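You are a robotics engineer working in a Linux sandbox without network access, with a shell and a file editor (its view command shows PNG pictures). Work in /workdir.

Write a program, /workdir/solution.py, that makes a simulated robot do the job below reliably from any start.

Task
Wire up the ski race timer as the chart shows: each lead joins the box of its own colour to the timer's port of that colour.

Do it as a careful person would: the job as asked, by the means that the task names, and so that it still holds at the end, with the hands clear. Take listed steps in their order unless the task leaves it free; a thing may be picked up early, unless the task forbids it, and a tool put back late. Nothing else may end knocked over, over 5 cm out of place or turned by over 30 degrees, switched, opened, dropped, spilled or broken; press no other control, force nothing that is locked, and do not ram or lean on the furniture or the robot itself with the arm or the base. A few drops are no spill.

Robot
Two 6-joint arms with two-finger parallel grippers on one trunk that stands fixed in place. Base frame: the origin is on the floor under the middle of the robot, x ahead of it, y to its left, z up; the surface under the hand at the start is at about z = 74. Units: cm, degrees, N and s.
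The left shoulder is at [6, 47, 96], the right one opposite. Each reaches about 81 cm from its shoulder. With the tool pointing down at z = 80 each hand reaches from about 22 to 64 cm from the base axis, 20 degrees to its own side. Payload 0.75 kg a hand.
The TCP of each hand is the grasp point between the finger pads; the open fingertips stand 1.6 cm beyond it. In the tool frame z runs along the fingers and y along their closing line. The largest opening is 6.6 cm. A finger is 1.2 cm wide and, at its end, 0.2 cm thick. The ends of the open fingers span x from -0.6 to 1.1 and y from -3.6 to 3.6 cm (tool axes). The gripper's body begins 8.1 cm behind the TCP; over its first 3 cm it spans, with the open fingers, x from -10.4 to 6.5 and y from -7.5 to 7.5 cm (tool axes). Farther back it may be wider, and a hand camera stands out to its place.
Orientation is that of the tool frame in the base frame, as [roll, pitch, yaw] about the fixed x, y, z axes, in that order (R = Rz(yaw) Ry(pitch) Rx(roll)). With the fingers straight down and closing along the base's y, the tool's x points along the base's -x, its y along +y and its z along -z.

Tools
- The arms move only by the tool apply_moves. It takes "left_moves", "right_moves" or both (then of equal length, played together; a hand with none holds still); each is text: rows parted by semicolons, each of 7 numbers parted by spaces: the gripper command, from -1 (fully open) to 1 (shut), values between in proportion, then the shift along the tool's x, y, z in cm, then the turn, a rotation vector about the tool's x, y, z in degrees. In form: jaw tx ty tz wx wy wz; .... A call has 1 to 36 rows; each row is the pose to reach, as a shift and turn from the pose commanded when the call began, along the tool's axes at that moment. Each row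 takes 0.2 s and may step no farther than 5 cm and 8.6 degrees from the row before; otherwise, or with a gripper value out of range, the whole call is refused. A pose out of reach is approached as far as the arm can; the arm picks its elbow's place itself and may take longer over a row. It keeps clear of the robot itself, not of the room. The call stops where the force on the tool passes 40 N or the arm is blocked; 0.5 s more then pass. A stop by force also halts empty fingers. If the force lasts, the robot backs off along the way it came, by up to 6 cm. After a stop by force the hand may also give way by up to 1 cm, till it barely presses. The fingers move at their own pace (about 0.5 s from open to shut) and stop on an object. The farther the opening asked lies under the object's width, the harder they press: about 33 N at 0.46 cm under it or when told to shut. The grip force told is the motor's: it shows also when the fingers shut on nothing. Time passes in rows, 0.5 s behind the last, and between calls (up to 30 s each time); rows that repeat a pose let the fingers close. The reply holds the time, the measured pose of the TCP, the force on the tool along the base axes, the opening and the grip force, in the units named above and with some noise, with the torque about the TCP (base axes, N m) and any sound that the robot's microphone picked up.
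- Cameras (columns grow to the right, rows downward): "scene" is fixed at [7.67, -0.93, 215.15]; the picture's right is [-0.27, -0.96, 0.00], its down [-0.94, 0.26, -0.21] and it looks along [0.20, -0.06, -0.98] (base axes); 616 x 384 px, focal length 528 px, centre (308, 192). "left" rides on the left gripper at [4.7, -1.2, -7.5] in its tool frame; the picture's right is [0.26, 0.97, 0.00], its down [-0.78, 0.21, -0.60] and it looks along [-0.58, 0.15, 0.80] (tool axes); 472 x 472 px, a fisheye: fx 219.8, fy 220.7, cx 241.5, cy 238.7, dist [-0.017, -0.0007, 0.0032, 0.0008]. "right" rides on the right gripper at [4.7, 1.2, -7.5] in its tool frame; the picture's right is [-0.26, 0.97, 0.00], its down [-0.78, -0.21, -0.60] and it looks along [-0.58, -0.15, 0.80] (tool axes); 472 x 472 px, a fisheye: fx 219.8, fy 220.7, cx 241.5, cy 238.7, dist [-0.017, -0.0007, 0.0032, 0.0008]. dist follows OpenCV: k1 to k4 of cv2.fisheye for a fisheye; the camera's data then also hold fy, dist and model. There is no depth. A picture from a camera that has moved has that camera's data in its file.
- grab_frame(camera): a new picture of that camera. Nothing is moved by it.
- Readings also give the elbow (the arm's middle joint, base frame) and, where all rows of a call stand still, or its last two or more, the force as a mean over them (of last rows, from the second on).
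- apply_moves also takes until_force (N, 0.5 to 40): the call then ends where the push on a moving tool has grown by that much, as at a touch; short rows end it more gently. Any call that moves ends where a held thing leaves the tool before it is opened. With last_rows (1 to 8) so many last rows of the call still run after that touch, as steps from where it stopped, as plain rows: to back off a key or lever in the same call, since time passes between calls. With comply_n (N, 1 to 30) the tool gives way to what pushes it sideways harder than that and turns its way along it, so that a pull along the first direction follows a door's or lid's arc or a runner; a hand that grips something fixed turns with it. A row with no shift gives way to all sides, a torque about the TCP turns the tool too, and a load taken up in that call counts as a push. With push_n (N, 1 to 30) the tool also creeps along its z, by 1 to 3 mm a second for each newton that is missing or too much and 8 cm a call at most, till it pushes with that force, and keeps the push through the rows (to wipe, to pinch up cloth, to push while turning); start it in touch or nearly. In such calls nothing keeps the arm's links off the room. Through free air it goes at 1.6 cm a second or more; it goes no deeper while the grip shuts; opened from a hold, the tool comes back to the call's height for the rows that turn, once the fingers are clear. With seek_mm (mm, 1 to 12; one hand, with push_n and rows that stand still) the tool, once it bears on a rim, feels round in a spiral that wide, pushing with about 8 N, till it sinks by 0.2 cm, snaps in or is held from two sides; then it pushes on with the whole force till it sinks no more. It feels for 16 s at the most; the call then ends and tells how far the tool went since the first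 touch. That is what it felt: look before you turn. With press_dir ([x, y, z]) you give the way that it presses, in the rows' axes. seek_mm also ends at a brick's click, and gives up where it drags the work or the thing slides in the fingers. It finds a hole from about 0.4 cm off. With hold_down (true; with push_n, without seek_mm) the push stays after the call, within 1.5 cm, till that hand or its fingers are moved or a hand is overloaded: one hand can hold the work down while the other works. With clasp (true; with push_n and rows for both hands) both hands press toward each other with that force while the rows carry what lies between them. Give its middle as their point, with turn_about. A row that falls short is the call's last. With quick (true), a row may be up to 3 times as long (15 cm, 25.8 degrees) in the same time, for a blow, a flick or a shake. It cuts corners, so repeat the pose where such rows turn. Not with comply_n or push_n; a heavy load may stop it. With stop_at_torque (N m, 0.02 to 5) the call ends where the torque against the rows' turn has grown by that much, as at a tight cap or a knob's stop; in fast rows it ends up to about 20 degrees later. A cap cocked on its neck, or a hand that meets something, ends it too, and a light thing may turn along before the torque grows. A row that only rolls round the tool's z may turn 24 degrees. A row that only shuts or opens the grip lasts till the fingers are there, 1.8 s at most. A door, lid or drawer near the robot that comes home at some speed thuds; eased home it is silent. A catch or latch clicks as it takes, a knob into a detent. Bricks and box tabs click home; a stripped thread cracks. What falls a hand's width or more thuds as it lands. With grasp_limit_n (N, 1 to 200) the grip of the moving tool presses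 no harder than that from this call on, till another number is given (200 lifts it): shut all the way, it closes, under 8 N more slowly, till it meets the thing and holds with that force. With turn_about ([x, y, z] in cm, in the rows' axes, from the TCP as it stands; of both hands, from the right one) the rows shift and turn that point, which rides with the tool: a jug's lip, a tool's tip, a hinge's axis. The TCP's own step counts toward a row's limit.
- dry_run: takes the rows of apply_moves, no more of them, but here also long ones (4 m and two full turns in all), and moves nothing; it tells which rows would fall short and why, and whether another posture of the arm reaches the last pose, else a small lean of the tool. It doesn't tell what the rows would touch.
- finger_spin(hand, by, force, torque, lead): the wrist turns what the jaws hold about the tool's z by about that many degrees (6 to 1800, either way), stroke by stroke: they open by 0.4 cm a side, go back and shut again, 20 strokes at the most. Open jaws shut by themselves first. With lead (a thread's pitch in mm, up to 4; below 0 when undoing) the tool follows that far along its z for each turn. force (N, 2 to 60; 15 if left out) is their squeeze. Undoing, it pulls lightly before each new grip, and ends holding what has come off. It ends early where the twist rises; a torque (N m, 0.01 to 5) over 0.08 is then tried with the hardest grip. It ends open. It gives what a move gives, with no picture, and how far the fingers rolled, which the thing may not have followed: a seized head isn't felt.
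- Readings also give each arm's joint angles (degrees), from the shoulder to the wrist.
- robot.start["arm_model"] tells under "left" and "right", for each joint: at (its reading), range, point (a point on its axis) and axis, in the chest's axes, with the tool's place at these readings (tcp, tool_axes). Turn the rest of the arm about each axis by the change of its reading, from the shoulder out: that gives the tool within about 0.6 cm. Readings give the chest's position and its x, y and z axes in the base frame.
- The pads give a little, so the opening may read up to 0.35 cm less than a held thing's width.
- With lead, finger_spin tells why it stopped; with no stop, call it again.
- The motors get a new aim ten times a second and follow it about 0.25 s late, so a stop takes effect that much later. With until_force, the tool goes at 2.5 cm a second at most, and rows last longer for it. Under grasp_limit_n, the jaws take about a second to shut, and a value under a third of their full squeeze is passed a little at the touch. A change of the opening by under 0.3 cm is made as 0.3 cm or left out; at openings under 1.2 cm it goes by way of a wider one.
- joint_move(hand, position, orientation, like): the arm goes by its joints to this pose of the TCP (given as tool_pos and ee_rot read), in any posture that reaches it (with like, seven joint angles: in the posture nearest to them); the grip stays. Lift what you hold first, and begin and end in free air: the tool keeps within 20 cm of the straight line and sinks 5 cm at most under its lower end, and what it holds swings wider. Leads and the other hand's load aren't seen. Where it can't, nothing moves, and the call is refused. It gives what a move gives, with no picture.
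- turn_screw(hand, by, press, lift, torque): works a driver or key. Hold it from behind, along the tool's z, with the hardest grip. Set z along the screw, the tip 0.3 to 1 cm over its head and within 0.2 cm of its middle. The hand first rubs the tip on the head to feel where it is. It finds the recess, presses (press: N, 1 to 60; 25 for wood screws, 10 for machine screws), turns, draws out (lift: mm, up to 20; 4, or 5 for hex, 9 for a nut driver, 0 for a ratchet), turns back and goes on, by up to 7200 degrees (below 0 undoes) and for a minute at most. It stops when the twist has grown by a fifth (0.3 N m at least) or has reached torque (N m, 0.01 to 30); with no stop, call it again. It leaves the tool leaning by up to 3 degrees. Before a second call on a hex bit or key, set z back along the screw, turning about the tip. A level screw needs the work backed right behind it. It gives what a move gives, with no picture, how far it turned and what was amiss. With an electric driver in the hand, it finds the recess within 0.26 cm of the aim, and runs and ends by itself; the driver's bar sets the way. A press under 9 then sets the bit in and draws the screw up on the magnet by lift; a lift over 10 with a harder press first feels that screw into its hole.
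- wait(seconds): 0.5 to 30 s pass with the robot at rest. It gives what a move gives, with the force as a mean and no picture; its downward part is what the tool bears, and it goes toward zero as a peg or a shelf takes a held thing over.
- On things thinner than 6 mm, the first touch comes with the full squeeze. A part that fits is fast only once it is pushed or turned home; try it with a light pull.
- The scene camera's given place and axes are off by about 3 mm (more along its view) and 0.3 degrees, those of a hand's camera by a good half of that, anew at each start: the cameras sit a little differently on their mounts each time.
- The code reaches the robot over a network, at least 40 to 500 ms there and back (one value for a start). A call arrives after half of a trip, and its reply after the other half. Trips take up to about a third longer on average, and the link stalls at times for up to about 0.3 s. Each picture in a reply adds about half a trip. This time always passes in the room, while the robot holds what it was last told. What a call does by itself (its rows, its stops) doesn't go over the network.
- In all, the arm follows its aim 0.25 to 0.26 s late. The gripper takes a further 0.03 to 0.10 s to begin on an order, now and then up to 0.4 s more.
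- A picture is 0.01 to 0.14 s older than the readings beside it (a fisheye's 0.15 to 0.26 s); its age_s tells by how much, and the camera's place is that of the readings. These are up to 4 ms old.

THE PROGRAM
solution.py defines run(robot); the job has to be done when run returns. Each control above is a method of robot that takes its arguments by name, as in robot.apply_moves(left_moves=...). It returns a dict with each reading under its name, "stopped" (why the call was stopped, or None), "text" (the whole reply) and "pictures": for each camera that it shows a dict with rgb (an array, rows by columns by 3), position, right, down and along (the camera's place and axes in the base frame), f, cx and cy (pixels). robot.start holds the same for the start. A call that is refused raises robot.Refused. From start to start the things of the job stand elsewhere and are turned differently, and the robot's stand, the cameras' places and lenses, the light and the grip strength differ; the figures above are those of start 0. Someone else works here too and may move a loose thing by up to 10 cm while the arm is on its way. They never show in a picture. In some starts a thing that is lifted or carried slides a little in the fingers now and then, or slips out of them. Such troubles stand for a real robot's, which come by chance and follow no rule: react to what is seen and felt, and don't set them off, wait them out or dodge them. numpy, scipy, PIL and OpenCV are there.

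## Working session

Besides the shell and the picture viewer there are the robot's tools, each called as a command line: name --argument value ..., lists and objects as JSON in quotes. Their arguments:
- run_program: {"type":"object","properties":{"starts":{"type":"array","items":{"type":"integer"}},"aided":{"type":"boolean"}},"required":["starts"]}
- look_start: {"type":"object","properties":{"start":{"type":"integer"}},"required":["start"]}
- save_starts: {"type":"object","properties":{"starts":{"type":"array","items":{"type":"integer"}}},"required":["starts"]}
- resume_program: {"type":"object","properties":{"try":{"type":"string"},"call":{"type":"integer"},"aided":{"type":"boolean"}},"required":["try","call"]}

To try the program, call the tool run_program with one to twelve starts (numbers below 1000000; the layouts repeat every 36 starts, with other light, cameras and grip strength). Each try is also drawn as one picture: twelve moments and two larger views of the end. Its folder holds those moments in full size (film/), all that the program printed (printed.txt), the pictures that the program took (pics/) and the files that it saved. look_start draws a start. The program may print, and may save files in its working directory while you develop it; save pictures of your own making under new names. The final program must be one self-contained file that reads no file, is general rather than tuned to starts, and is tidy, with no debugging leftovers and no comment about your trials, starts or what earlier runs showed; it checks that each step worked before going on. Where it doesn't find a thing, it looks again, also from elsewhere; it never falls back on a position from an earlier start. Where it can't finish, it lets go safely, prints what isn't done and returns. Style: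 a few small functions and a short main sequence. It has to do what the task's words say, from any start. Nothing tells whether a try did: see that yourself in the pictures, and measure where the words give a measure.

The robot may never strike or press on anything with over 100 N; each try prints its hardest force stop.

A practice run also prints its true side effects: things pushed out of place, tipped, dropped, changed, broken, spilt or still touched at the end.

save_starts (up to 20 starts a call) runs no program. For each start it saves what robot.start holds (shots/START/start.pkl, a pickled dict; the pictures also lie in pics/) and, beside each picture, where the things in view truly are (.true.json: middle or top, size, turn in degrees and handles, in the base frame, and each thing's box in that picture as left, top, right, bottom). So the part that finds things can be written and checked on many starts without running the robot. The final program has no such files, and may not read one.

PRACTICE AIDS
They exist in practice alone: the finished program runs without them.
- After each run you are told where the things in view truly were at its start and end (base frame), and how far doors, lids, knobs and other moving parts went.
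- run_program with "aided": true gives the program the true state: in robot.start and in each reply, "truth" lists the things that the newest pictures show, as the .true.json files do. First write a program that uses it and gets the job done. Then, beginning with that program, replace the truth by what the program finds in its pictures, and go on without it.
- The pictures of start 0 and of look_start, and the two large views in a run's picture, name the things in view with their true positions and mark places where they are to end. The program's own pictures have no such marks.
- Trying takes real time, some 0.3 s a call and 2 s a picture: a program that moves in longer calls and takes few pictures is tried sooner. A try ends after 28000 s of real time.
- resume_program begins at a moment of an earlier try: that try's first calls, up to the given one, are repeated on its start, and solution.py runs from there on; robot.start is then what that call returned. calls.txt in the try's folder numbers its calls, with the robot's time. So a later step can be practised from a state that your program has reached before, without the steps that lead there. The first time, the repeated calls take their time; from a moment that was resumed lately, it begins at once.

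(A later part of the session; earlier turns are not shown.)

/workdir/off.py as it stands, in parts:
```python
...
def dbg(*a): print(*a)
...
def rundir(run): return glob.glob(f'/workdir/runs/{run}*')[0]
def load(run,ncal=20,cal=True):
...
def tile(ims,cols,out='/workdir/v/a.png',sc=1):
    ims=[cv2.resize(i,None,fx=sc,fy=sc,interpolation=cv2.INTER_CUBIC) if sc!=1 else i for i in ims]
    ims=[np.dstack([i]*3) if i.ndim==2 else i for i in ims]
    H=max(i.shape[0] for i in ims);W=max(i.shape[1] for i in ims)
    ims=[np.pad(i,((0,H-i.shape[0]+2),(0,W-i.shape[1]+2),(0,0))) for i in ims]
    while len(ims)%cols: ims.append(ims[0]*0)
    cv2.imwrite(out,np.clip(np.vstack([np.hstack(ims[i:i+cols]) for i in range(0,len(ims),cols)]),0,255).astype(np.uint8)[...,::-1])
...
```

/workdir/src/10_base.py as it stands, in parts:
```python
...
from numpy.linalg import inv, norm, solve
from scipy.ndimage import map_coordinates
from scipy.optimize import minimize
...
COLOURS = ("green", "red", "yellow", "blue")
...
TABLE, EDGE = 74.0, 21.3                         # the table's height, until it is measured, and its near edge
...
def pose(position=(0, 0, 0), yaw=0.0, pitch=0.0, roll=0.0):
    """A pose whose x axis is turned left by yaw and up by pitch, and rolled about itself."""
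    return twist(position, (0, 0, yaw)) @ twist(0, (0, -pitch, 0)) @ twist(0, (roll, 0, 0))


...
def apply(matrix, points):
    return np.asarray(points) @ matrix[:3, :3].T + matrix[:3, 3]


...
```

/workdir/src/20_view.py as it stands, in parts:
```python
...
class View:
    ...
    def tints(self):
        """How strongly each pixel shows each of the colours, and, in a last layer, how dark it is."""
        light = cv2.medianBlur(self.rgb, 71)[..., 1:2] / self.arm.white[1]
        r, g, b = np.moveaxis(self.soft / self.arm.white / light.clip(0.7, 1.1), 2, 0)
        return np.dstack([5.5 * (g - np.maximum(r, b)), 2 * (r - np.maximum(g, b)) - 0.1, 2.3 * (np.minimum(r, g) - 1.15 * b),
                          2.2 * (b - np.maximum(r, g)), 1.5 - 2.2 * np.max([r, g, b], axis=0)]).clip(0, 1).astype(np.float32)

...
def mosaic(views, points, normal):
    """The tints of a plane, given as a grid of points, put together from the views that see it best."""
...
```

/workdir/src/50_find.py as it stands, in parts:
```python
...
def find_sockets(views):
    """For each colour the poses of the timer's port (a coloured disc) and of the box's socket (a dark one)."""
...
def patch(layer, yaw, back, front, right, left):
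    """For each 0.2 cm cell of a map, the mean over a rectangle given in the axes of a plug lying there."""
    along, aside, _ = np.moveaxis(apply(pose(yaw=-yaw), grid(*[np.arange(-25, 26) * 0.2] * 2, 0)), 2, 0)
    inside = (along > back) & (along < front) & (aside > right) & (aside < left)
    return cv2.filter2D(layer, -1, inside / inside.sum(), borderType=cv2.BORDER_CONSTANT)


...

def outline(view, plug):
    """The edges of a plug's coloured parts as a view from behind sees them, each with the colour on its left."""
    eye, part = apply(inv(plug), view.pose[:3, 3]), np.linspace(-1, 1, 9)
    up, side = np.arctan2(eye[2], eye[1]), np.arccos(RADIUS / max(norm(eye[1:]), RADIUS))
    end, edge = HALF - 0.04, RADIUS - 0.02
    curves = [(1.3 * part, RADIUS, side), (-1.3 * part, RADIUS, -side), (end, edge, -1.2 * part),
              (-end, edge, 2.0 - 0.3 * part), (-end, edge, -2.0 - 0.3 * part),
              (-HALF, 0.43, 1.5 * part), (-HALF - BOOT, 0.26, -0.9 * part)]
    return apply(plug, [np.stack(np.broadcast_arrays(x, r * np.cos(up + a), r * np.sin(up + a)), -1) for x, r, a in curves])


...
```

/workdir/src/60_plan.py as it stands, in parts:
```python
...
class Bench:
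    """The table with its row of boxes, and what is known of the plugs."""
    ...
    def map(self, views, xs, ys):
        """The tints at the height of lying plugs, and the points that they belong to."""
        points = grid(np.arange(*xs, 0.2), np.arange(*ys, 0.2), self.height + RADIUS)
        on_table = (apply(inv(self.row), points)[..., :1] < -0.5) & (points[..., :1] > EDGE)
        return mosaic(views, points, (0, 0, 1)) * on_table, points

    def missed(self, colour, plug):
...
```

```bash
cd /workdir; cat src/70_act.py
```

```text
# ---------------------------------------------------------------- handling plugs

LOOKOUTS = ((15, 101), (9, 98), (22, 104))       # y and z from which the left hand looks at the table
SWEEP = np.array([0, 8, 16, 8, 0, -8, -16, -8, 0, 0])  # rolls of the wrist that sweep a pin's tip 1 cm to each side
WIGGLE = [(6, 8)] * 2 + [(6, -8)] * 2 + [(-6, 8)] * 2 + [(-6, -8)] * 2 + [(0, 0)]  # N to the left and up in a push


def park(arm):
    """Take the hand, open, to its place at the side."""
    arm.opening = OPEN
    if arm.astray:
        arm.jump(station(arm, *PARK))
    else:
        arm.move(station(arm, *PARK))


def look_around(arms, bench, attempt):
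    """Map the table anew with both hands."""
    views = []
    for arm in arms:
        arm.move(station(arm, bench.front - 9, *LOOKOUTS[attempt % len(LOOKOUTS)], 0, 0, 0))
        views.append(arm.look())
        park(arm)
    bench.table = bench.map(views, (EDGE - 3, bench.front + 2), (-55, 55))


def holds(arm):
    return arm.opening == 0 and 1.1 < arm.width() < 1.6


def check_held(arm):
    if not holds(arm):
        raise Trouble(f"the {arm.hand} hand holds no plug")


def look_closely(arm, bench, colour, plug, style):
    """Bring the hand over a lying plug, and find the plug's exact pose from there."""
    for _ in range(3):
        arm.move(raised(grasp(plug, style), 13), raised(grasp(plug, style), 6))
        view, (x, y, z), expected = arm.look(), plug[:3, 3], plug
        seen = find_plugs(*bench.map([view], (x - 8, x + 8), (y - 8, y + 8)), colour)
        score, plug = max(seen, key=lambda found: min(found[0], 0.7) - 0.04 * norm(found[1][:3, 3] - (x, y, z)))
        plug, fit = fit_plug(view, plug @ pose(yaw=style[2]), colour, np.array([0.3, 0.2, 0.1, 4, 2]))
        dbg("  close look", ncall(arm.robot), round(score, 2), round(fit, 2), expected[:3, 3], plug[:3, 3], round(yaw_of(expected)), round(yaw_of(plug)), "pitch", np.degrees(plug[2, 0]).round(1))
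        plug = pose((*plug[:2, 3], z), yaw_of(plug) + style[2])
        if score < 0.35 or fit < 0.25 or not bench.can_grasp(arm, plug, style, spare=0):
            break
        if norm((plug - expected)[:3, 3]) < 2 and abs(yaw_of(inv(expected) @ plug)) < 25:
            return plug
        arm.move(raised(arm.pose(), 6))
    raise Trouble(f"the {colour} plug is not where it was seen")


def pick(arm, tool):
    """Come down round a plug, grasp it and lift it."""
    arm.opening = AJAR
    for height in (3.5, 2.4, 1.7, 1.6, 1.5):
        arm.move(raised(tool, height))
        miss = (inv(raised(tool, height)) @ arm.pose())[:3, 3]
        dbg("   descend", height, miss)
        if height < 2 and abs(miss[1]) < 0.25 and norm(miss) < 0.45:
            break
    arm.move(raised(tool, -0.15), step=1, learn=False)
    dbg("   down", (inv(tool) @ arm.pose())[:3, 3], arm.reply[arm.hand + "_contact_force"])
    arm.relax()
    dbg("   relaxed", (inv(tool) @ arm.pose())[:3, 3], arm.reply[arm.hand + "_contact_force"])
    arm.grip(0)
    dbg("   width", arm.width(), ncall(arm.robot))
    check_held(arm)
    arm.move(raised(tool, 7), step=2)
    check_held(arm)


def carry(arm, bench, target):
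    """Take a held plug to a pose, in a lane that keeps clear of the boxes and of the robot's stand."""
    ends = [arm.pose(), target.copy()]
    if norm((ends[0] - target)[:3, 3]) < 7 and norm(turn_of(inv(target) @ ends[0])) < 25:
        ends = []
    for end in ends:
        end[0, 3], end[2, 3] = np.clip(end[0, 3], 30, bench.front - 11), bench.height + 9.5
    arm.move(*[end for end in ends if arm.posture(end) is not None], target, step=2.4)
    check_held(arm)


def lay_down(arm, bench, tool):
    carry(arm, bench, raised(tool, 4))
    arm.move(raised(tool, 1.2))
    arm.move(raised(tool, 0.1), step=1, learn=False)
    arm.grip(AJAR)
    arm.move(raised(tool, 13))


def tip_in(arm, socket, held):
    """Where the pin's tip is: how deep in the socket, how far to its left and above it."""
    return apply(inv(socket) @ arm.pose() @ held, (HALF + PIN, 0, 0))


def measure(arm, bench, socket, colour):
    """Bring the plug before the socket; find the socket's pose and the plug's pose in the hand in one picture."""
    carry(arm, bench, offered(socket, HELD, *STAND_OFF))
    view = arm.look()
    plug, fit = fit_plug(view, arm.pose() @ HELD, colour, np.array([0.5, 0.15, 0.25, 1.5, 7]))
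    held, seen = inv(arm.pose()) @ plug, fit_socket([view], socket, depth=False)
    slid = inv(HELD) @ held
    dbg("  measure", ncall(arm.robot), round(fit, 2), "held", slid[:3, 3], turn_of(slid), "socket", (inv(socket) @ seen)[:3, 3], "q", arm.angles())
    if fit < 0.25 or not -0.65 < slid[0, 3] < 1.1 or abs(slid[2, 3]) > 0.6 or norm(turn_of(slid)) > 13:
        raise Trouble("the plug lies badly in the hand")
    return seen, held


def find_hole(arm, socket, held, spread):
    """Set the tip on the socket a little above its hole, then sweep it from side to side and down till it is in."""
    for depth, up in ((-3.5, 1.2), (-2.2, 0.6), (-1.4, 0.25), (-0.9, 0.1), (-0.5, 0)):
        arm.move(offered(socket, held, depth, 0, spread + up))
        dbg("   near", depth, tip_in(arm, socket, held))
    dbg("   trail", ncall(arm.robot), arm.trail[0], arm.trail[1])
    for depth in (-0.15, 0.2, 0.5):
        arm.move(offered(socket, held, depth, 0, spread), learn=False)
        dbg("   touch", depth, tip_in(arm, socket, held), arm.reply[arm.hand + "_contact_force"])
        if tip_in(arm, socket, held)[0] < depth - 0.2:
            break
    for up in np.arange(spread, -2.5 * spread, -0.07):
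        check_held(arm)
        target = offered(socket, held, tip_in(arm, socket, held)[0], 0, up)
        arm.press(target, socket, [(4, 0, 0)] * len(SWEEP), spread * SWEEP)
        dbg("   sweep", ncall(arm.robot), round(up, 2), tip_in(arm, socket, held), arm.reply[arm.hand + "_contact_force"])
        if tip_in(arm, socket, held)[0] > 0.65:
            return True
    arm.move(offered(socket, held, -1.5), offered(socket, held, -3, 0, 1), step=1, learn=False)
    return False


def push_home(arm, socket, held, most=28):
    """Push harder and harder with a wiggle, let go and draw back; tell whether the plug has snapped in."""
    force, snapped = 8, False
    for _ in range(12):
        before = tip_in(arm, socket, held)[0]
        arm.press(offered(socket, held, before), socket, [(force, *side) for side in WIGGLE])
        depth, snapped = tip_in(arm, socket, held)[0], "snap" in arm.reply["text"]
        dbg("   push", ncall(arm.robot), force, tip_in(arm, socket, held), turn_of(inv(socket) @ arm.pose() @ held), arm.reply[arm.hand + "_contact_force"], arm.width(), arm.reply.get("heard"))
        if snapped or not holds(arm) or depth > PIN + 0.6:
            break
        if depth < before + 0.5:
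            force = min(force + 4, most)
    arm.relax()
    arm.grip(AJAR)
    arm.move(arm.pose() @ twist((0, 0, -6)), step=2)
    arm.grip(OPEN)
    return snapped


def seated(arm, socket, colour):
    """The pose of the plug that sits in a socket below the hand, and its depth."""
    plug, fit = fit_plug(arm.look(), socket @ pose((-HALF - 0.5, 0, 0)), colour, np.array([1, 0.1, 0.1, 1, 1]))
    depth = (inv(socket) @ plug)[0, 3] + HALF + PIN
    dbg("  seated", ncall(arm.robot), round(fit, 2), round(depth, 2), (inv(socket) @ plug)[:3, 3], turn_of(inv(socket) @ plug))
    return (plug, depth) if fit > 0.25 else (None, 0)


def secure(arm, bench, key, socket, snapped):
    """See whether a socket's plug is home; grasp it and push again while it is not."""
    bench.filled.pop(key, None)
    for attempt in range(4):
        plug, depth = seated(arm, socket, key[0])
        if plug is None:
            raise Trouble(f"there is no plug in the {key[0]} {key[1]}")
        bench.filled[key] = depth > PIN - 0.4 and (snapped or attempt > 0)
        if bench.filled[key] or attempt == 3:
            break
        tool, arm.opening = offered(socket, HELD, depth), AJAR
        for back in (3.5, 2.4, 1.2, 0):
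            arm.move(tool @ twist((0, 0, -back)), step=1, learn=back > 2)
        held = inv(arm.pose()) @ plug
        arm.grip(0)
        snapped = push_home(arm, socket, held, 30 + 2 * attempt)


def plug_in(arm, bench, key):
    for spread in (0.15, 0.25, 0.35):
        socket, held = measure(arm, bench, rolled(arm, bench.sockets[key]), key[0])
        if find_hole(arm, socket, held, spread):
            return secure(arm, bench, key, socket, push_home(arm, socket, held))
    raise Trouble("the pin did not find the hole")


def withdraw(arm, bench):
    """Let go of whatever is between the fingers, and go up and away."""
    with contextlib.suppress(Trouble):
        if arm.opening == 0:
            arm.grip(AJAR)
        height = arm.pose()[2, 3] - bench.height
        if height < 12:
            back = arm.pose() @ twist((0, 0, -5 if height > 3 else 0))
            arm.move(back, raised(back, 15 - (back[2, 3] - bench.height)), learn=False)
    park(arm)
```

```bash
cd /workdir; ls runs | tail -20; cat rep.sh maps.py off.py; ./rep.sh 025_start7 200 | head -70
```

```text
010_start2
011_start2
012_start2
013_start2
014_start2
015_start2
016_start2
017_start2
018_start12
019_start2
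020_start0
020_start2
021_start0
022_start0
023_start0
024_start0
025_start3
025_start4
025_start6
025_start7
#!/bin/bash
grep '^##\|TROUBLE\|plan\|measure\|seated\|real time\|Trace\|Error\|snap\|^cal\|REFUSED\|stopped\|tug' runs/$1*/dbg.txt | sed 's/np.float64//g; s/array//g; s/  */ /g; s/apply_moves stopped: stopped in//; s/the force on the tool passed its limit at/FORCE/; s/(the readings are from after the stop)//; s/; the commanded.*//; s/ q \[.*//; s/\(^##.*), (.*), \)(.*), (.*)\]/\1]/' | cut -c1-${2:-120}
from off import *
import re
arms,views,lg=load(sys.argv[1])
lines=[l for l in open(rundir(sys.argv[1])+'/dbg.txt') if l.startswith('##')]
items=[(int(re.search(r'\) (\d+) ',l).group(1)),re.sub(r"[(),']",'',l[3:l.index(')')])) for l in lines]
lo,hi=int(sys.argv[2]),int(sys.argv[3]);items=items[lo:hi]
def rgbmap(vs,xs=(16,58),ys=(-52,52),z=75.0,cell=0.17):
    pts=grid(np.arange(*xs,cell),np.arange(*ys,cell),z);tot=0;ws=1e-60
    for v in vs:
        ray=v.pose[:3,3]-pts;w=v.sample(v.arm.unhidden,pts)*np.maximum(ray[...,2],0)/norm(ray,axis=-1)**4
        w=(w*1e4)**8
        tot=tot+v.sample(v.rgb,pts)*w[...,None];ws=ws+w*1.0+1e-60
    return (tot/ws[...,None])[::-1,::-1]
ims=[]
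for n,t in items:
    vs=[v for v in views if v.n<=n][-2:]
    im=rgbmap(vs).astype(np.uint8).copy();cv2.putText(im,f'{n} {t}',(3,240),0,.6,(255,255,255),2);ims.append(im)
tile(ims,3)
"""offline helper: load a run's log and rebuild arms and views"""
import pickle,sys,glob,time,os
exec(''.join(open(f).read() for f in sorted(glob.glob('/workdir/src/[1-8]*.py'))),globals())
np.set_printoptions(precision=2, suppress=True, linewidth=200)
def dbg(*a): print(*a)
class Fake:
    def __init__(s,st): s.start=st
def rundir(run): return glob.glob(f'/workdir/runs/{run}*')[0]
def load(run,ncal=20,cal=True):
    d=rundir(run);st,lg=pickle.load(open(d+'/log.pkl','rb'))
    rob=Fake(st);arms=[Arm(rob,'left'),Arm(rob,'right')];views=[]
    for n,(nm,kw,r) in enumerate(lg):
        if not isinstance(r,dict): continue
        if nm=='grab_frame':
            if kw['camera']=='scene': continue
            a=arms[kw['camera']=='right'];v=View(a,r['pictures'][a.hand]);v.n=n+1;v.reply=a.reply;views.append(v)
        else:
            for a in arms: a.reply=r
    for a in arms:
        vs=iter([v for v in views[:ncal] if v.arm is a]);a.move=lambda *x,**k:None;a.look=lambda:next(vs);survey(a);del a.move,a.look
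    if cal:
        f=d+'/err.pkl'
        if os.path.exists(f):
            for a,e in zip(arms,pickle.load(open(f,'rb'))): a.error=e
        else:
            print(calibrate(arms,views[:ncal])); pickle.dump([a.error for a in arms],open(f,'wb'))
        for v in views: v.pose=v.corrected(v.arm.error)
    return arms,views,lg
def tile(ims,cols,out='/workdir/v/a.png',sc=1):
    ims=[cv2.resize(i,None,fx=sc,fy=sc,interpolation=cv2.INTER_CUBIC) if sc!=1 else i for i in ims]
    ims=[np.dstack([i]*3) if i.ndim==2 else i for i in ims]
    H=max(i.shape[0] for i in ims);W=max(i.shape[1] for i in ims)
    ims=[np.pad(i,((0,H-i.shape[0]+2),(0,W-i.shape[1]+2),(0,0))) for i in ims]
    while len(ims)%cols: ims.append(ims[0]*0)
    cv2.imwrite(out,np.clip(np.vstack([np.hstack(ims[i:i+cols]) for i in range(0,len(ims),cols)]),0,255).astype(np.uint8)[...,::-1])
def draw(v,curves,sc=4,r=60,text=None):
    px=np.concatenate([v.pixels(c).reshape(-1,2) for c in curves]);c=np.clip(np.round((px.min(0)+px.max(0))/2).astype(int),0,470)
    im=cv2.resize(np.pad((255*(v.rgb/255.)**.6).astype(np.uint8),((r,r),(r,r),(0,0)))[c[1]:c[1]+2*r,c[0]:c[0]+2*r],None,fx=sc,fy=sc,interpolation=cv2.INTER_CUBIC)
    for p in px: cv2.circle(im,tuple(np.round((p-c+r+.5)*sc-.5).astype(int).tolist()),1,(0,255,255),-1)
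    im=im[::-1,::-1].copy()
    cv2.putText(im,str(text if text is not None else getattr(v,'n','')),(3,14),0,.5,(255,255,255),1)
    return im
def scatter(xy,xr,yr,size=(900,700),col=None,gridstep=None,rad=1):
    im=np.full((size[1],size[0],3),255,np.uint8)
    f=lambda p:(int((p[0]-xr[0])/(xr[1]-xr[0])*size[0]),int((yr[1]-p[1])/(yr[1]-yr[0])*size[1]))
    gx,gy=gridstep or (5,5)
    for x in np.arange(np.ceil(min(xr)/gx)*gx,max(xr),gx): cv2.line(im,f((x,yr[0])),f((x,yr[1])),(220,220,220));cv2.putText(im,f'{x:.3g}',(f((x,0))[0],size[1]-5),0,.4,0)
    for y in np.arange(np.ceil(min(yr)/gy)*gy,max(yr),gy): cv2.line(im,f((xr[0],y)),f((xr[1],y)),(220,220,220));cv2.putText(im,f'{y:.3g}',(2,f((0,y))[1]),0,.4,0)
    for k,p in enumerate(xy):
        if np.isfinite(p).all() and abs(np.array(p)).max()<1e4: cv2.circle(im,f(p),rad,(200,0,0) if col is None else col[k],-1)
    return im
cal 0.5945045795170691 [ 0.58 0.19 -0.56 0.57 -0.15 -2.87 -0.16 0.07 0.21 0.15 -0.06 0.02] [ 0.04 -0.14 0.44 -2.5 1.98 2.46 0.08 -0.05 -0.24 0.08 0.04 0.06] height 74.04515815060424 {('green', 'port')
## ('green', 'port') 50 [(1.04, 40.7, -20.4, 100), (0.93, 45.7, -20.0, 100), ] ['left', 'right']
 plan left red [41.3 11.4] (10, 24, 0) (([38.3, 5. ]), -90)
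## ('green', 'port') 71 [(1.03, 40.7, -20.4, 100), (0.92, 45.7, -20.0, 100), ] ['left', 'right']
 plan right green [ 40.7 -20.4] (10, -12, 0) (([ 38.3, -21. ]), 90)
## ('green', 'port') 93 [(1.04, 38.5, -21.0, 90), (0.93, 45.7, -20.0, 100), ] ['left', 'right']
 plan right green [ 38.5 -21. ] (30, 0, 0) None
 measure 104 0.38 held [ 0.09 -0.05 -0.08] [ 0.02 -2.9 0.78] socket [ 0. -0. -0.12]
 call 120  row 3 (right hand): FORCE 40 N 
 push 121 24 [ 3.3 -0.08 0.06] [-0.13 -0.06 0.09] [-29.5, -11.2, 1.5] 1.32 snap
 seated 126 0.44 3.25 [-1.25 0.02 0.02] [-0. -0.11 -0.03]
## ('green', 'box') 134 [(1.16, 46.5, -18.0, 0), (0.24, 42.3, -17.8, 180), ] ['left']
 plan right green [ 46.5 -18. ] (30, 0, 0) (([34.3, -3. ]), 0)
## ('green', 'box') 156 [(1.14, 33.9, -3.2, 0), (0.28, 31.5, 11.6, 160), ] ['left']
 plan left green [33.9 -3.2] (30, 0, 0) None
 measure 167 0.45 held [ 0.05 -0.08 -0.54] [-0.01 -5.42 -0.13] socket [-0. -0.03 0.04]
 push 181 20 [3.33 0.11 0.01] [ 0.49 -0.55 -0.06] [-17.4, 0.0, 1.4] 1.32 snap
 seated 186 0.51 2.98 [-1.52 -0. 0.01] [ 0. -0.49 0.29]
## ('red', 'port') 194 [(0.99, 36.3, 10.2, -70), (0.71, 38.9, 5.0, -100), ] ['left', 'right']
 plan left red [36.3 10.2] (10, 0, 0) (([34.3, 3. ]), -90)
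## ('red', 'port') 215 [(0.96, 38.7, 5.0, -100), (0.92, 34.3, 3.2, -90), ] ['left', 'right']
 plan left red [34.3 3.2] (30, 0, 0) None
 measure 226 0.39 held [-0.52 -0.14 0.17] [ 0.08 7.45 -1.24] socket [ 0. 0. -0.02]
 push 239 16 [3.08 0.07 0.08] [-0.44 -0.09 0.18] [-15.6, 1.2, 0.6] 1.35 snap
 seated 244 0.44 2.91 [-1.59 0.02 0.03] [ 0. -0.03 0.08]
## ('red', 'box') 252 [(0.76, 39.3, 4.0, -120), (0.37, 47.7, 3.6, 80), ] ['right']
 plan left red [39.3 4. ] (10, 0, 0) (([32.3, -1. ]), -30)
## ('red', 'box') 273 [(1.03, 32.5, -2.8, -40), (0.29, 47.7, 3.8, 90), ] ['right']
 plan right red [32.5 -2.8] (30, 0, 0) None
 measure 284 0.43 held [-0.08 0.02 -0.05] [ 0.01 -3.98 0.15] socket [ 0. 0.06 -0.12]
 push 299 16 [ 3.25 -0.03 0.01] [ 0.15 -0.09 -0.36] [-21.4, -2.3, 9.0] 1.35 snap
 seated 304 0.48 3.1 [-1.4 0.02 0.04] [-0. -0.64 -0.15]
## ('yellow', 'port') 312 [(1.08, 37.1, -21.6, -110), (0.95, 22.7, -1.0, 140), ] ['right', 'left']
 plan right yellow [22.7 -1. ] (30, 0, 0) None
 measure 324 0.44 held [-0.2 0.02 -0.52] [ 0. -1.46 0.3 ] socket [ 0. 0.08 -0.02]
 push 342 28 [ 3.33 -0.19 0.13] [ 0.01 -0.25 -0.48] [-24.2, 0.4, -0.1] 1.32 snap
 seated 347 0.46 2.99 [-1.51 -0.05 0.02] [-0. 0.15 0.27]
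## ('yellow', 'box') 355 [(1.09, 33.7, -27.0, -110), (0.35, 35.5, -5.6, 40), ] ['left']
 plan right yellow [ 33.7 -27. ] (10, 0, 0) (([30.3, -1. ]), -90)
## ('yellow', 'box') 376 [(1.16, 28.9, -15.2, -90), (0.31, 31.1, -7.8, -100), ] ['left']
 plan left yellow [ 28.9 -15.2] (30, 0, 0) None
 measure 387 0.41 held [-0.4 -0.16 0.21] [ 0.08 7.32 -1.26] socket [0. 0.04 0. ]
 push 403 24 [ 3.19 -0.03 0.1 ] [-0.59 -0.45 0.45] [-22.4, 0.0, 3.6] 1.35 snap
 seated 408 0.43 3.1 [-1.4 -0.04 0.07] [ 0. -0.84 0.47]
## ('blue', 'port') 416 [(0.71, 27.3, 21.6, -80), (0.47, 31.3, 19.2, -90), ] ['right', 'left']
 plan left blue [27.3 21.6] (10, 0, 0) (([38.3, 21. ]), -75)
## ('blue', 'port') 437 [(0.99, 36.1, 20.6, -80), (0.5, 32.3, 19.6, -80), ] ['right', 'left']
 plan left blue [36.1 20.6] (30, 0, 0) None
 measure 448 0.42 held [-0.37 -0.14 -0.27] [-0.02 -2.06 -0.94] socket [-0. 0. 0.03]
 call 462  row 8 (left hand): FORCE 40 N 
 push 462 16 [ 3.33 0.05 -0.14] [ 0.27 0.24 -0.03] [-6.2, 9.3, 3.3] 1.32 snap
 seated 467 0.43 3.06 [-1.44 0.08 -0.01] [ 0. 0.17 -1.31]
## ('blue', 'box') 475 [(0.77, 30.9, 3.2, 180), (0.34, 31.3, 4.6, 130), ] ['right']
 plan left blue [30.9 3.2] (30, 0, 0) (([30.3, -7. ]), -90)
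## ('blue', 'box') 496 [(0.79, 30.1, -7.4, -110), (0.34, 31.3, -3.4, 80), ] ['right']
 plan left blue [30.1 -7.4] (30, 0, 0) (([30.3, -7. ]), -75)
## ('blue', 'box') 517 [(0.86, 29.5, -7.2, -100), (0.31, 30.1, -3.2, 90), ] ['right']
 plan right blue [29.5 -7.2] (30, 0, 0) None
 measure 528 0.41 held [-0.36 -0.01 -0.08] [-0. -0.52 -0.63] socket [-0. 0.08 -0.02]
 push 542 20 [ 3.02 -0.07 0.23] [-0.13 -0.57 -0.17] [-18.8, 2.0, 0.1] 1.32 snap
 seated 547 0.43 2.96 [-1.54 0.03 0.06] [-0. -0.63 -0.17]
 seated 551 0.41 3.04 [-1.46 0.02 0. ] [ 0. 0.22 -0.15]
 seated 555 0.44 3.0 [-1.5 -0.02 0.02] [-0. -0.47 -0.17]
 seated 559 0.45 2.95 [-1.55 0.06 0.02] [ 0. 0.09 -0.14]
 seated 563 0.41 2.89 [-1.61 0.12 0.05] [ 0. -0.09 0.01]
 seated 567 0.46 2.74 [-1.76 0.09 -0.02] [ 0. 0.33 -0.08]
 seated 571 0.44 2.94 [-1.56 0.02 0.06] [ 0. -0.28 0.12]
 seated 575 0.41 3.06 [-1.44 0.06 -0.02] [ 0. 0.09 -0.62]
 seated 578 0.39 2.83 [-1.67 0.15 0.05] [-0. -0.39 -0.37]
real time 2100 calls 580
```

```bash
cd /workdir; python3 maps.py 025_start7 0 18; echo done
```

```text
0.5945045795170691
done
```

View /workdir/v/a.png

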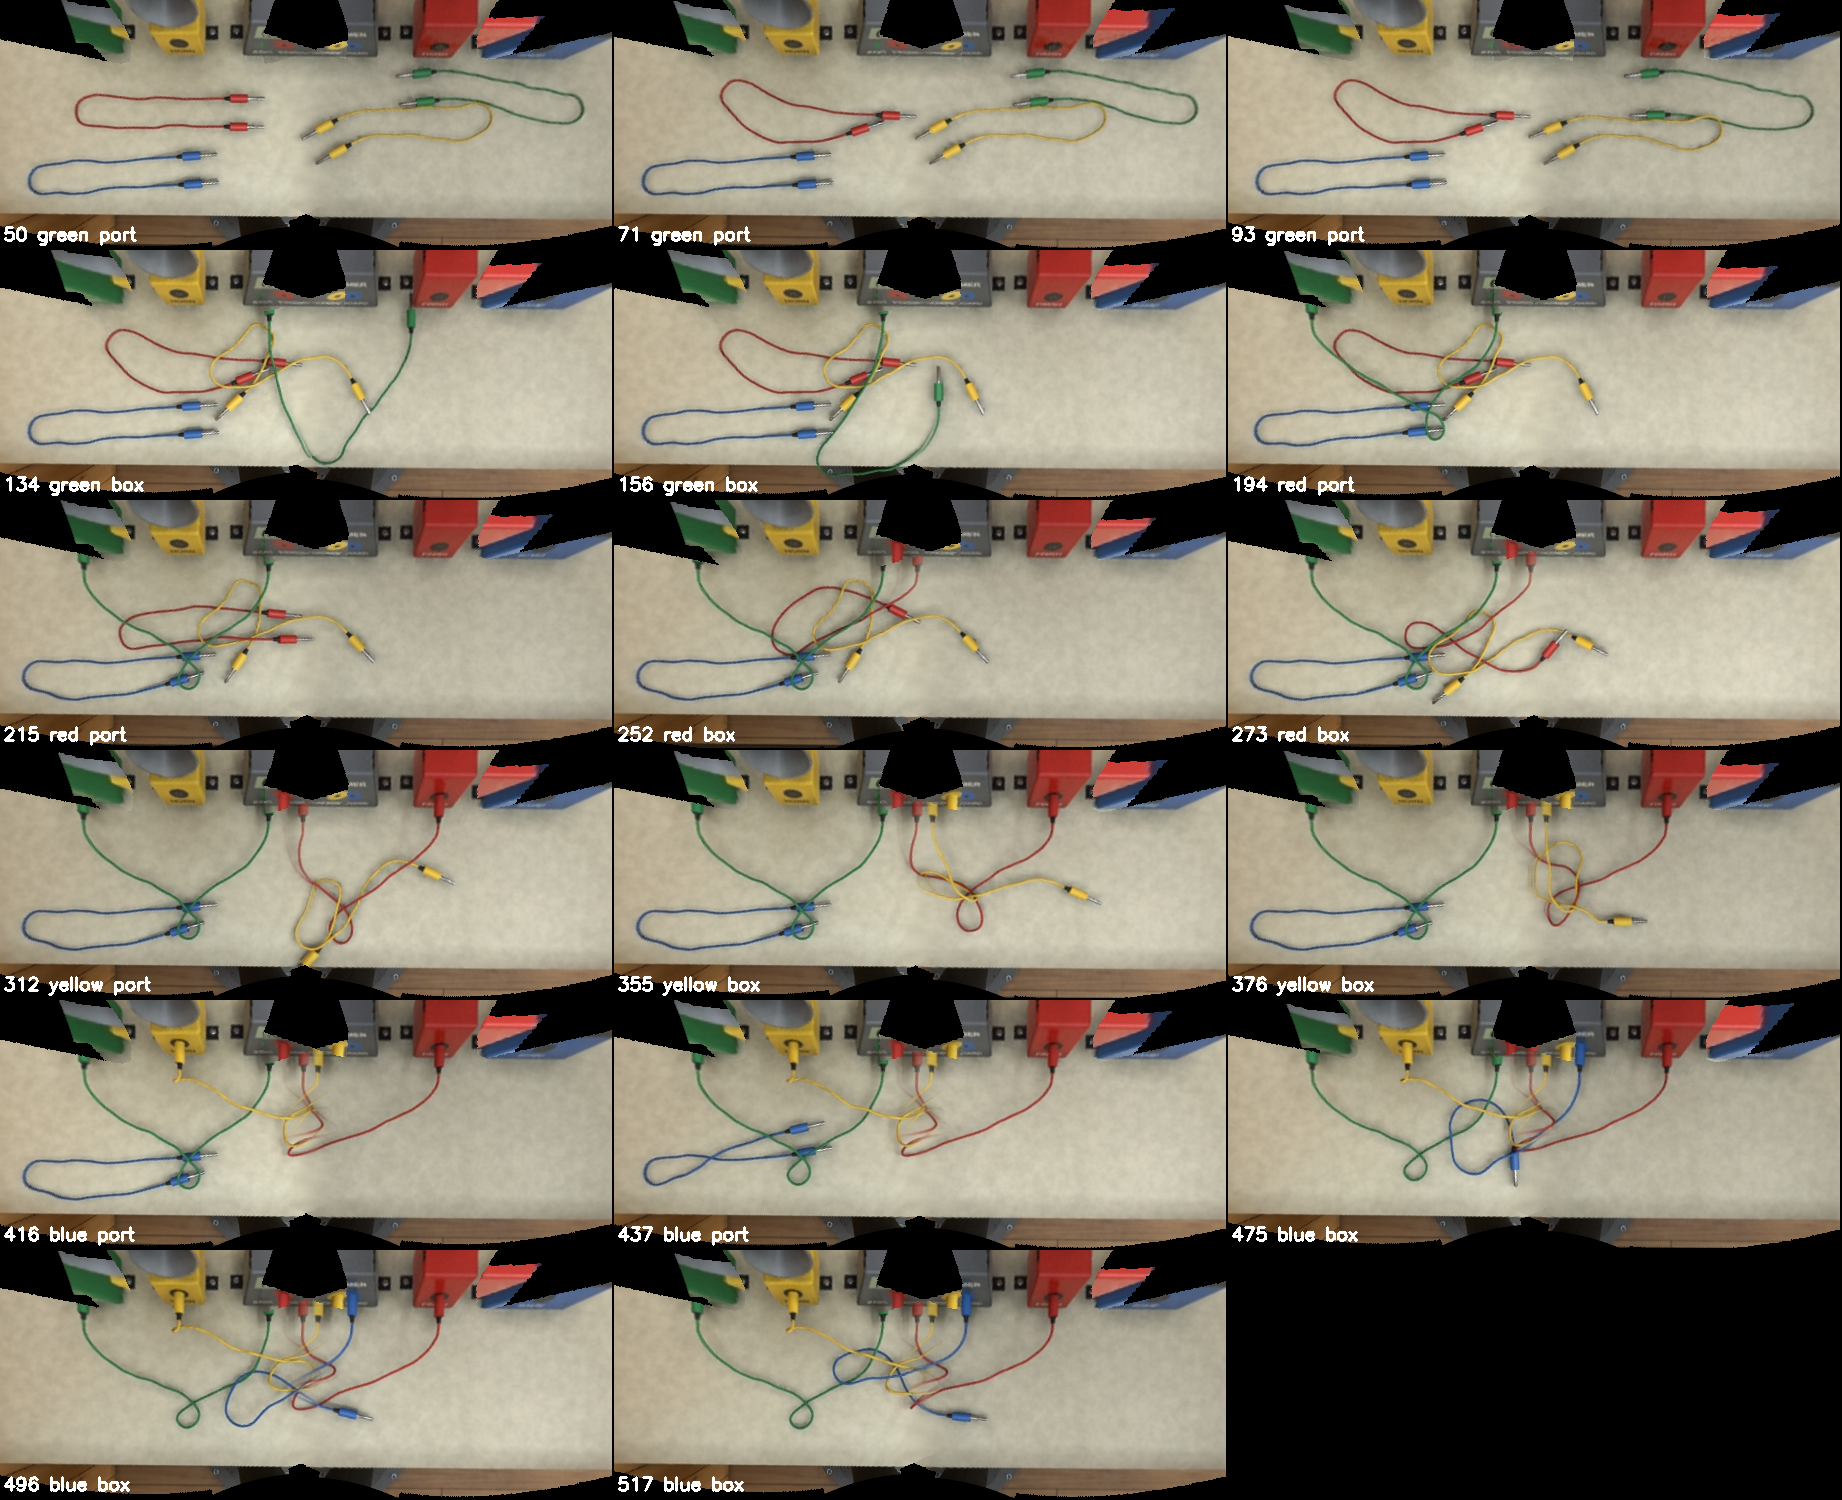

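```bash
cd /workdir; cp -r src old/src4; python3 - <<'E'
import re
def sub(f,a,b):
    s=open(f).read(); assert s.count(a)==1,(f,a,s.count(a)); open(f,'w').write(s.replace(a,b))
sub('src/10_base.py','from scipy.ndimage import map_coordinates','from scipy.ndimage import gaussian_filter, map_coordinates')
sub('src/50_find.py','''def outline(view, plug):''','''def find_cords(tints, points, colour):
    """Poses along the cords of a colour in a map of the table, where they run straight with nothing beside them."""
    tint, clutter, scores = tints[..., COLOURS.index(colour)], tints[..., :-1].max(2), []
    for yaw in range(0, 180, 10):
        core = np.minimum(patch(tint, yaw, -1.5, 0, -0.25, 0.25), patch(tint, yaw, 0, 1.5, -0.25, 0.25))
        scores.append(core - 2 * (patch(clutter, yaw, -1.2, 1.2, 0.65, 1.8) + patch(clutter, yaw, -1.2, 1.2, -1.8, -0.65)))
    best, yaws, cords = np.max(scores, axis=0), 10 * np.argmax(scores, axis=0), []
    while best.max() > 0.1:
        cell = np.unravel_index(best.argmax(), best.shape)
        cords.append(pose(points[cell], yaws[cell]))
        best[norm(points - points[cell], axis=-1) < 1.5] = 0
    return cords


def outline(view, plug):''')
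E
cat > w10.py <<'E'
from off import *
import re
ims=[]
for run,ns in (('025_start6',(1,8,12,17)),('025_start3',(4,14)),('025_start4',(6,)),('025_start7',(13,))):
    arms,views,lg=load(run)
    f=rundir(run)+'/sock.pkl'
    if not os.path.exists(f): pickle.dump(find_sockets(views[:20]),open(f,'wb'))
    bench=Bench(pickle.load(open(f,'rb')))
    lines=[l for l in open(rundir(run)+'/dbg.txt') if l.startswith('##')]
    for k in ns:
        n=int(re.search(r'\) (\d+) ',lines[k]).group(1))
        vs=[v for v in views if v.n<=n][-2:]
        t,p=bench.map(vs,(EDGE-3,bench.front+2),(-55,55))
        im=(t[...,:4]@np.array([(0,255,0),(255,0,0),(255,255,0),(60,90,255)])).clip(0,255).astype(np.uint8)
        im=cv2.resize(im,None,fx=1.6,fy=1.6)
        for c in COLOURS:
            for q in find_cords(t,p,c):
                a,b=[tuple(((x-p[0,0])[[1,0]]*8+.3).round().astype(int).tolist()) for x in apply(q,[(0,-.5,0),(0,.5,0)])]
                cv2.line(im,a,b,(255,255,255),1)
        im=im[::-1,::-1].copy();cv2.putText(im,f'{run} {n}',(3,15),0,.5,(255,255,255));ims.append(im)
tile(ims,2)
E
time python3 w10.py
```

```text
real	0m28.715s
user	0m28.088s
sys	0m0.530s
```

View /workdir/v/a.png

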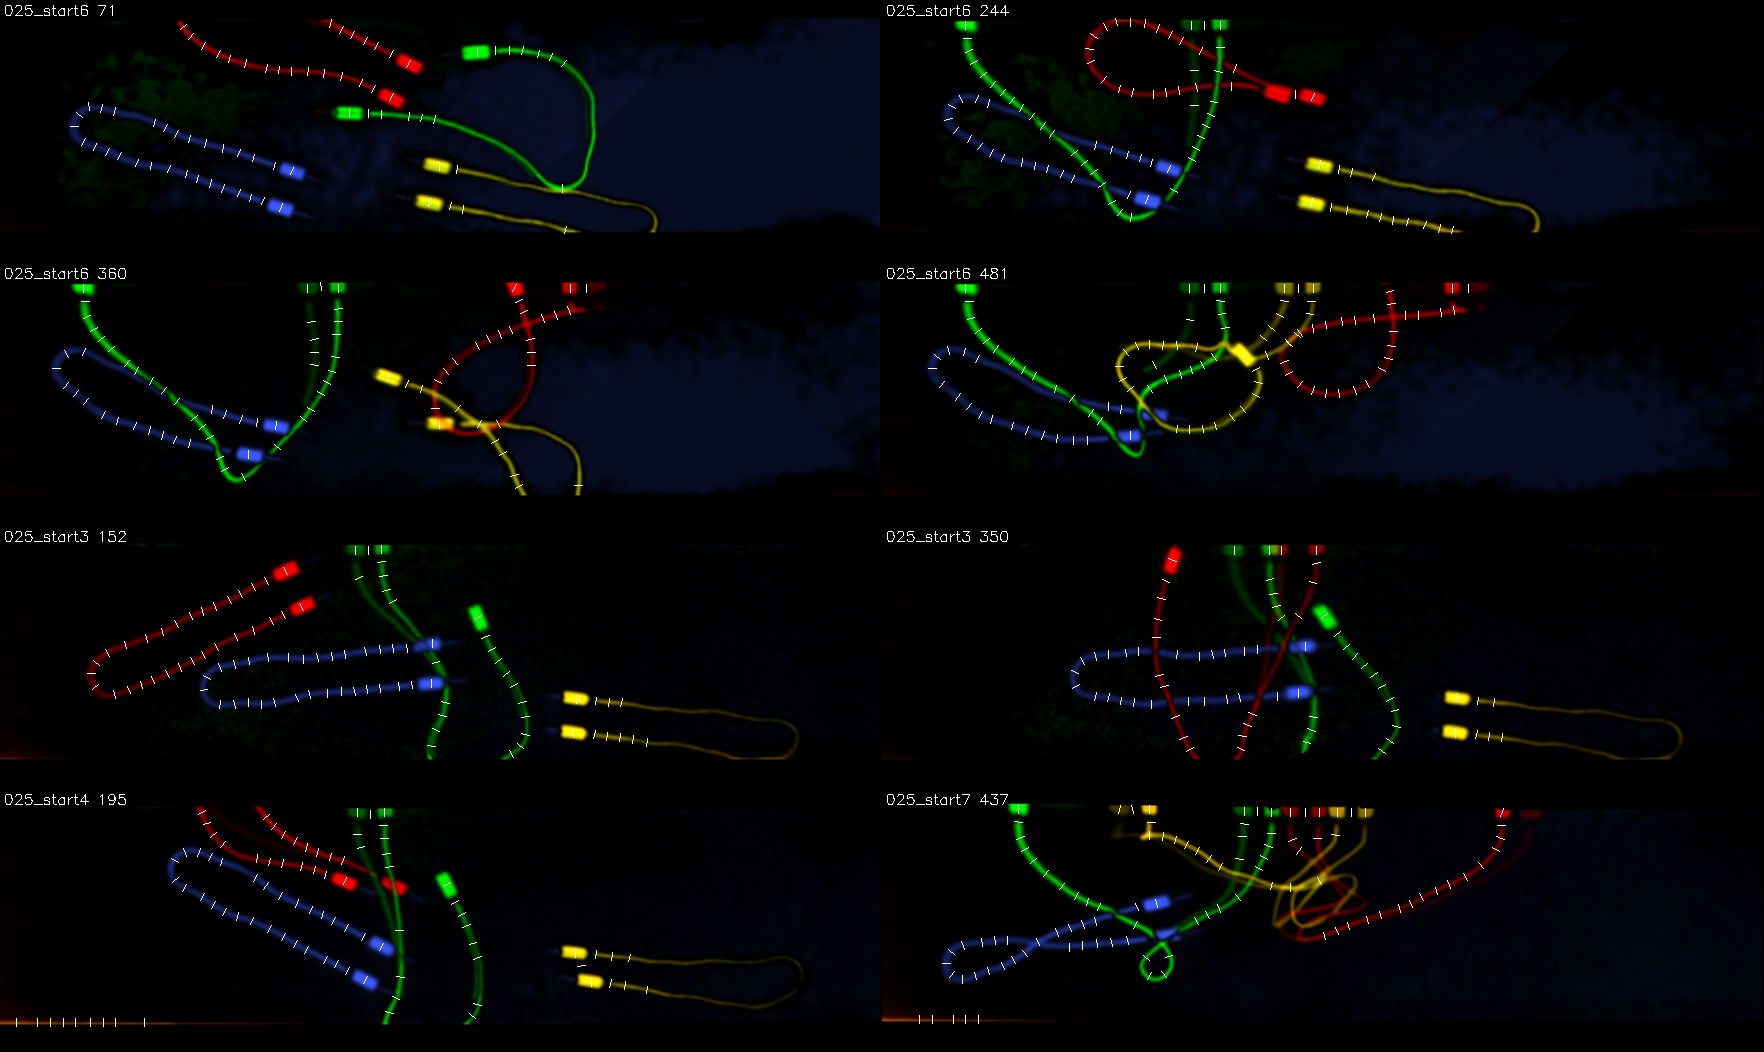

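```bash
cd /workdir; python3 - <<'E'
import re
def sub(f,a,b):
    s=open(f).read(); assert s.count(a)==1,(f,a,s.count(a)); open(f,'w').write(s.replace(a,b))
sub('src/60_plan.py','''        return mosaic(views, points, (0, 0, 1)) * on_table, points
''','''        tints = mosaic(views, points, (0, 0, 1))
        tints[..., :-1] -= cv2.medianBlur((255 * tints[..., :-1]).astype(np.uint8), 41) / 255
        return tints.clip(0) * on_table, points
''')
sub('src/50_find.py','while best.max() > 0.1:','while best.max() > 0.08:')
E
time python3 w10.py; cat w7.py
```

```text
from off import *
arms,views,lg=load(sys.argv[1])
t=time.time();bench=Bench(find_sockets(views[:20]));print(time.time()-t,{k:s[:3,3].round(2).tolist() for k,s in bench.sockets.items()})
for n in [int(x) for x in sys.argv[2:]]:
    vs=[v for v in views if v.n<=n][-2:]
    tab=bench.map(vs,(19,bench.front+2),(-55,55))
    print(n)
    for c in COLOURS: print('  ',c,[(round(float(s),2),*p[:2,3].round(1).tolist(),round(yaw_of(p))) for s,p in find_plugs(*tab,c)])
real	0m16.012s
user	0m15.781s
sys	0m0.387s
```

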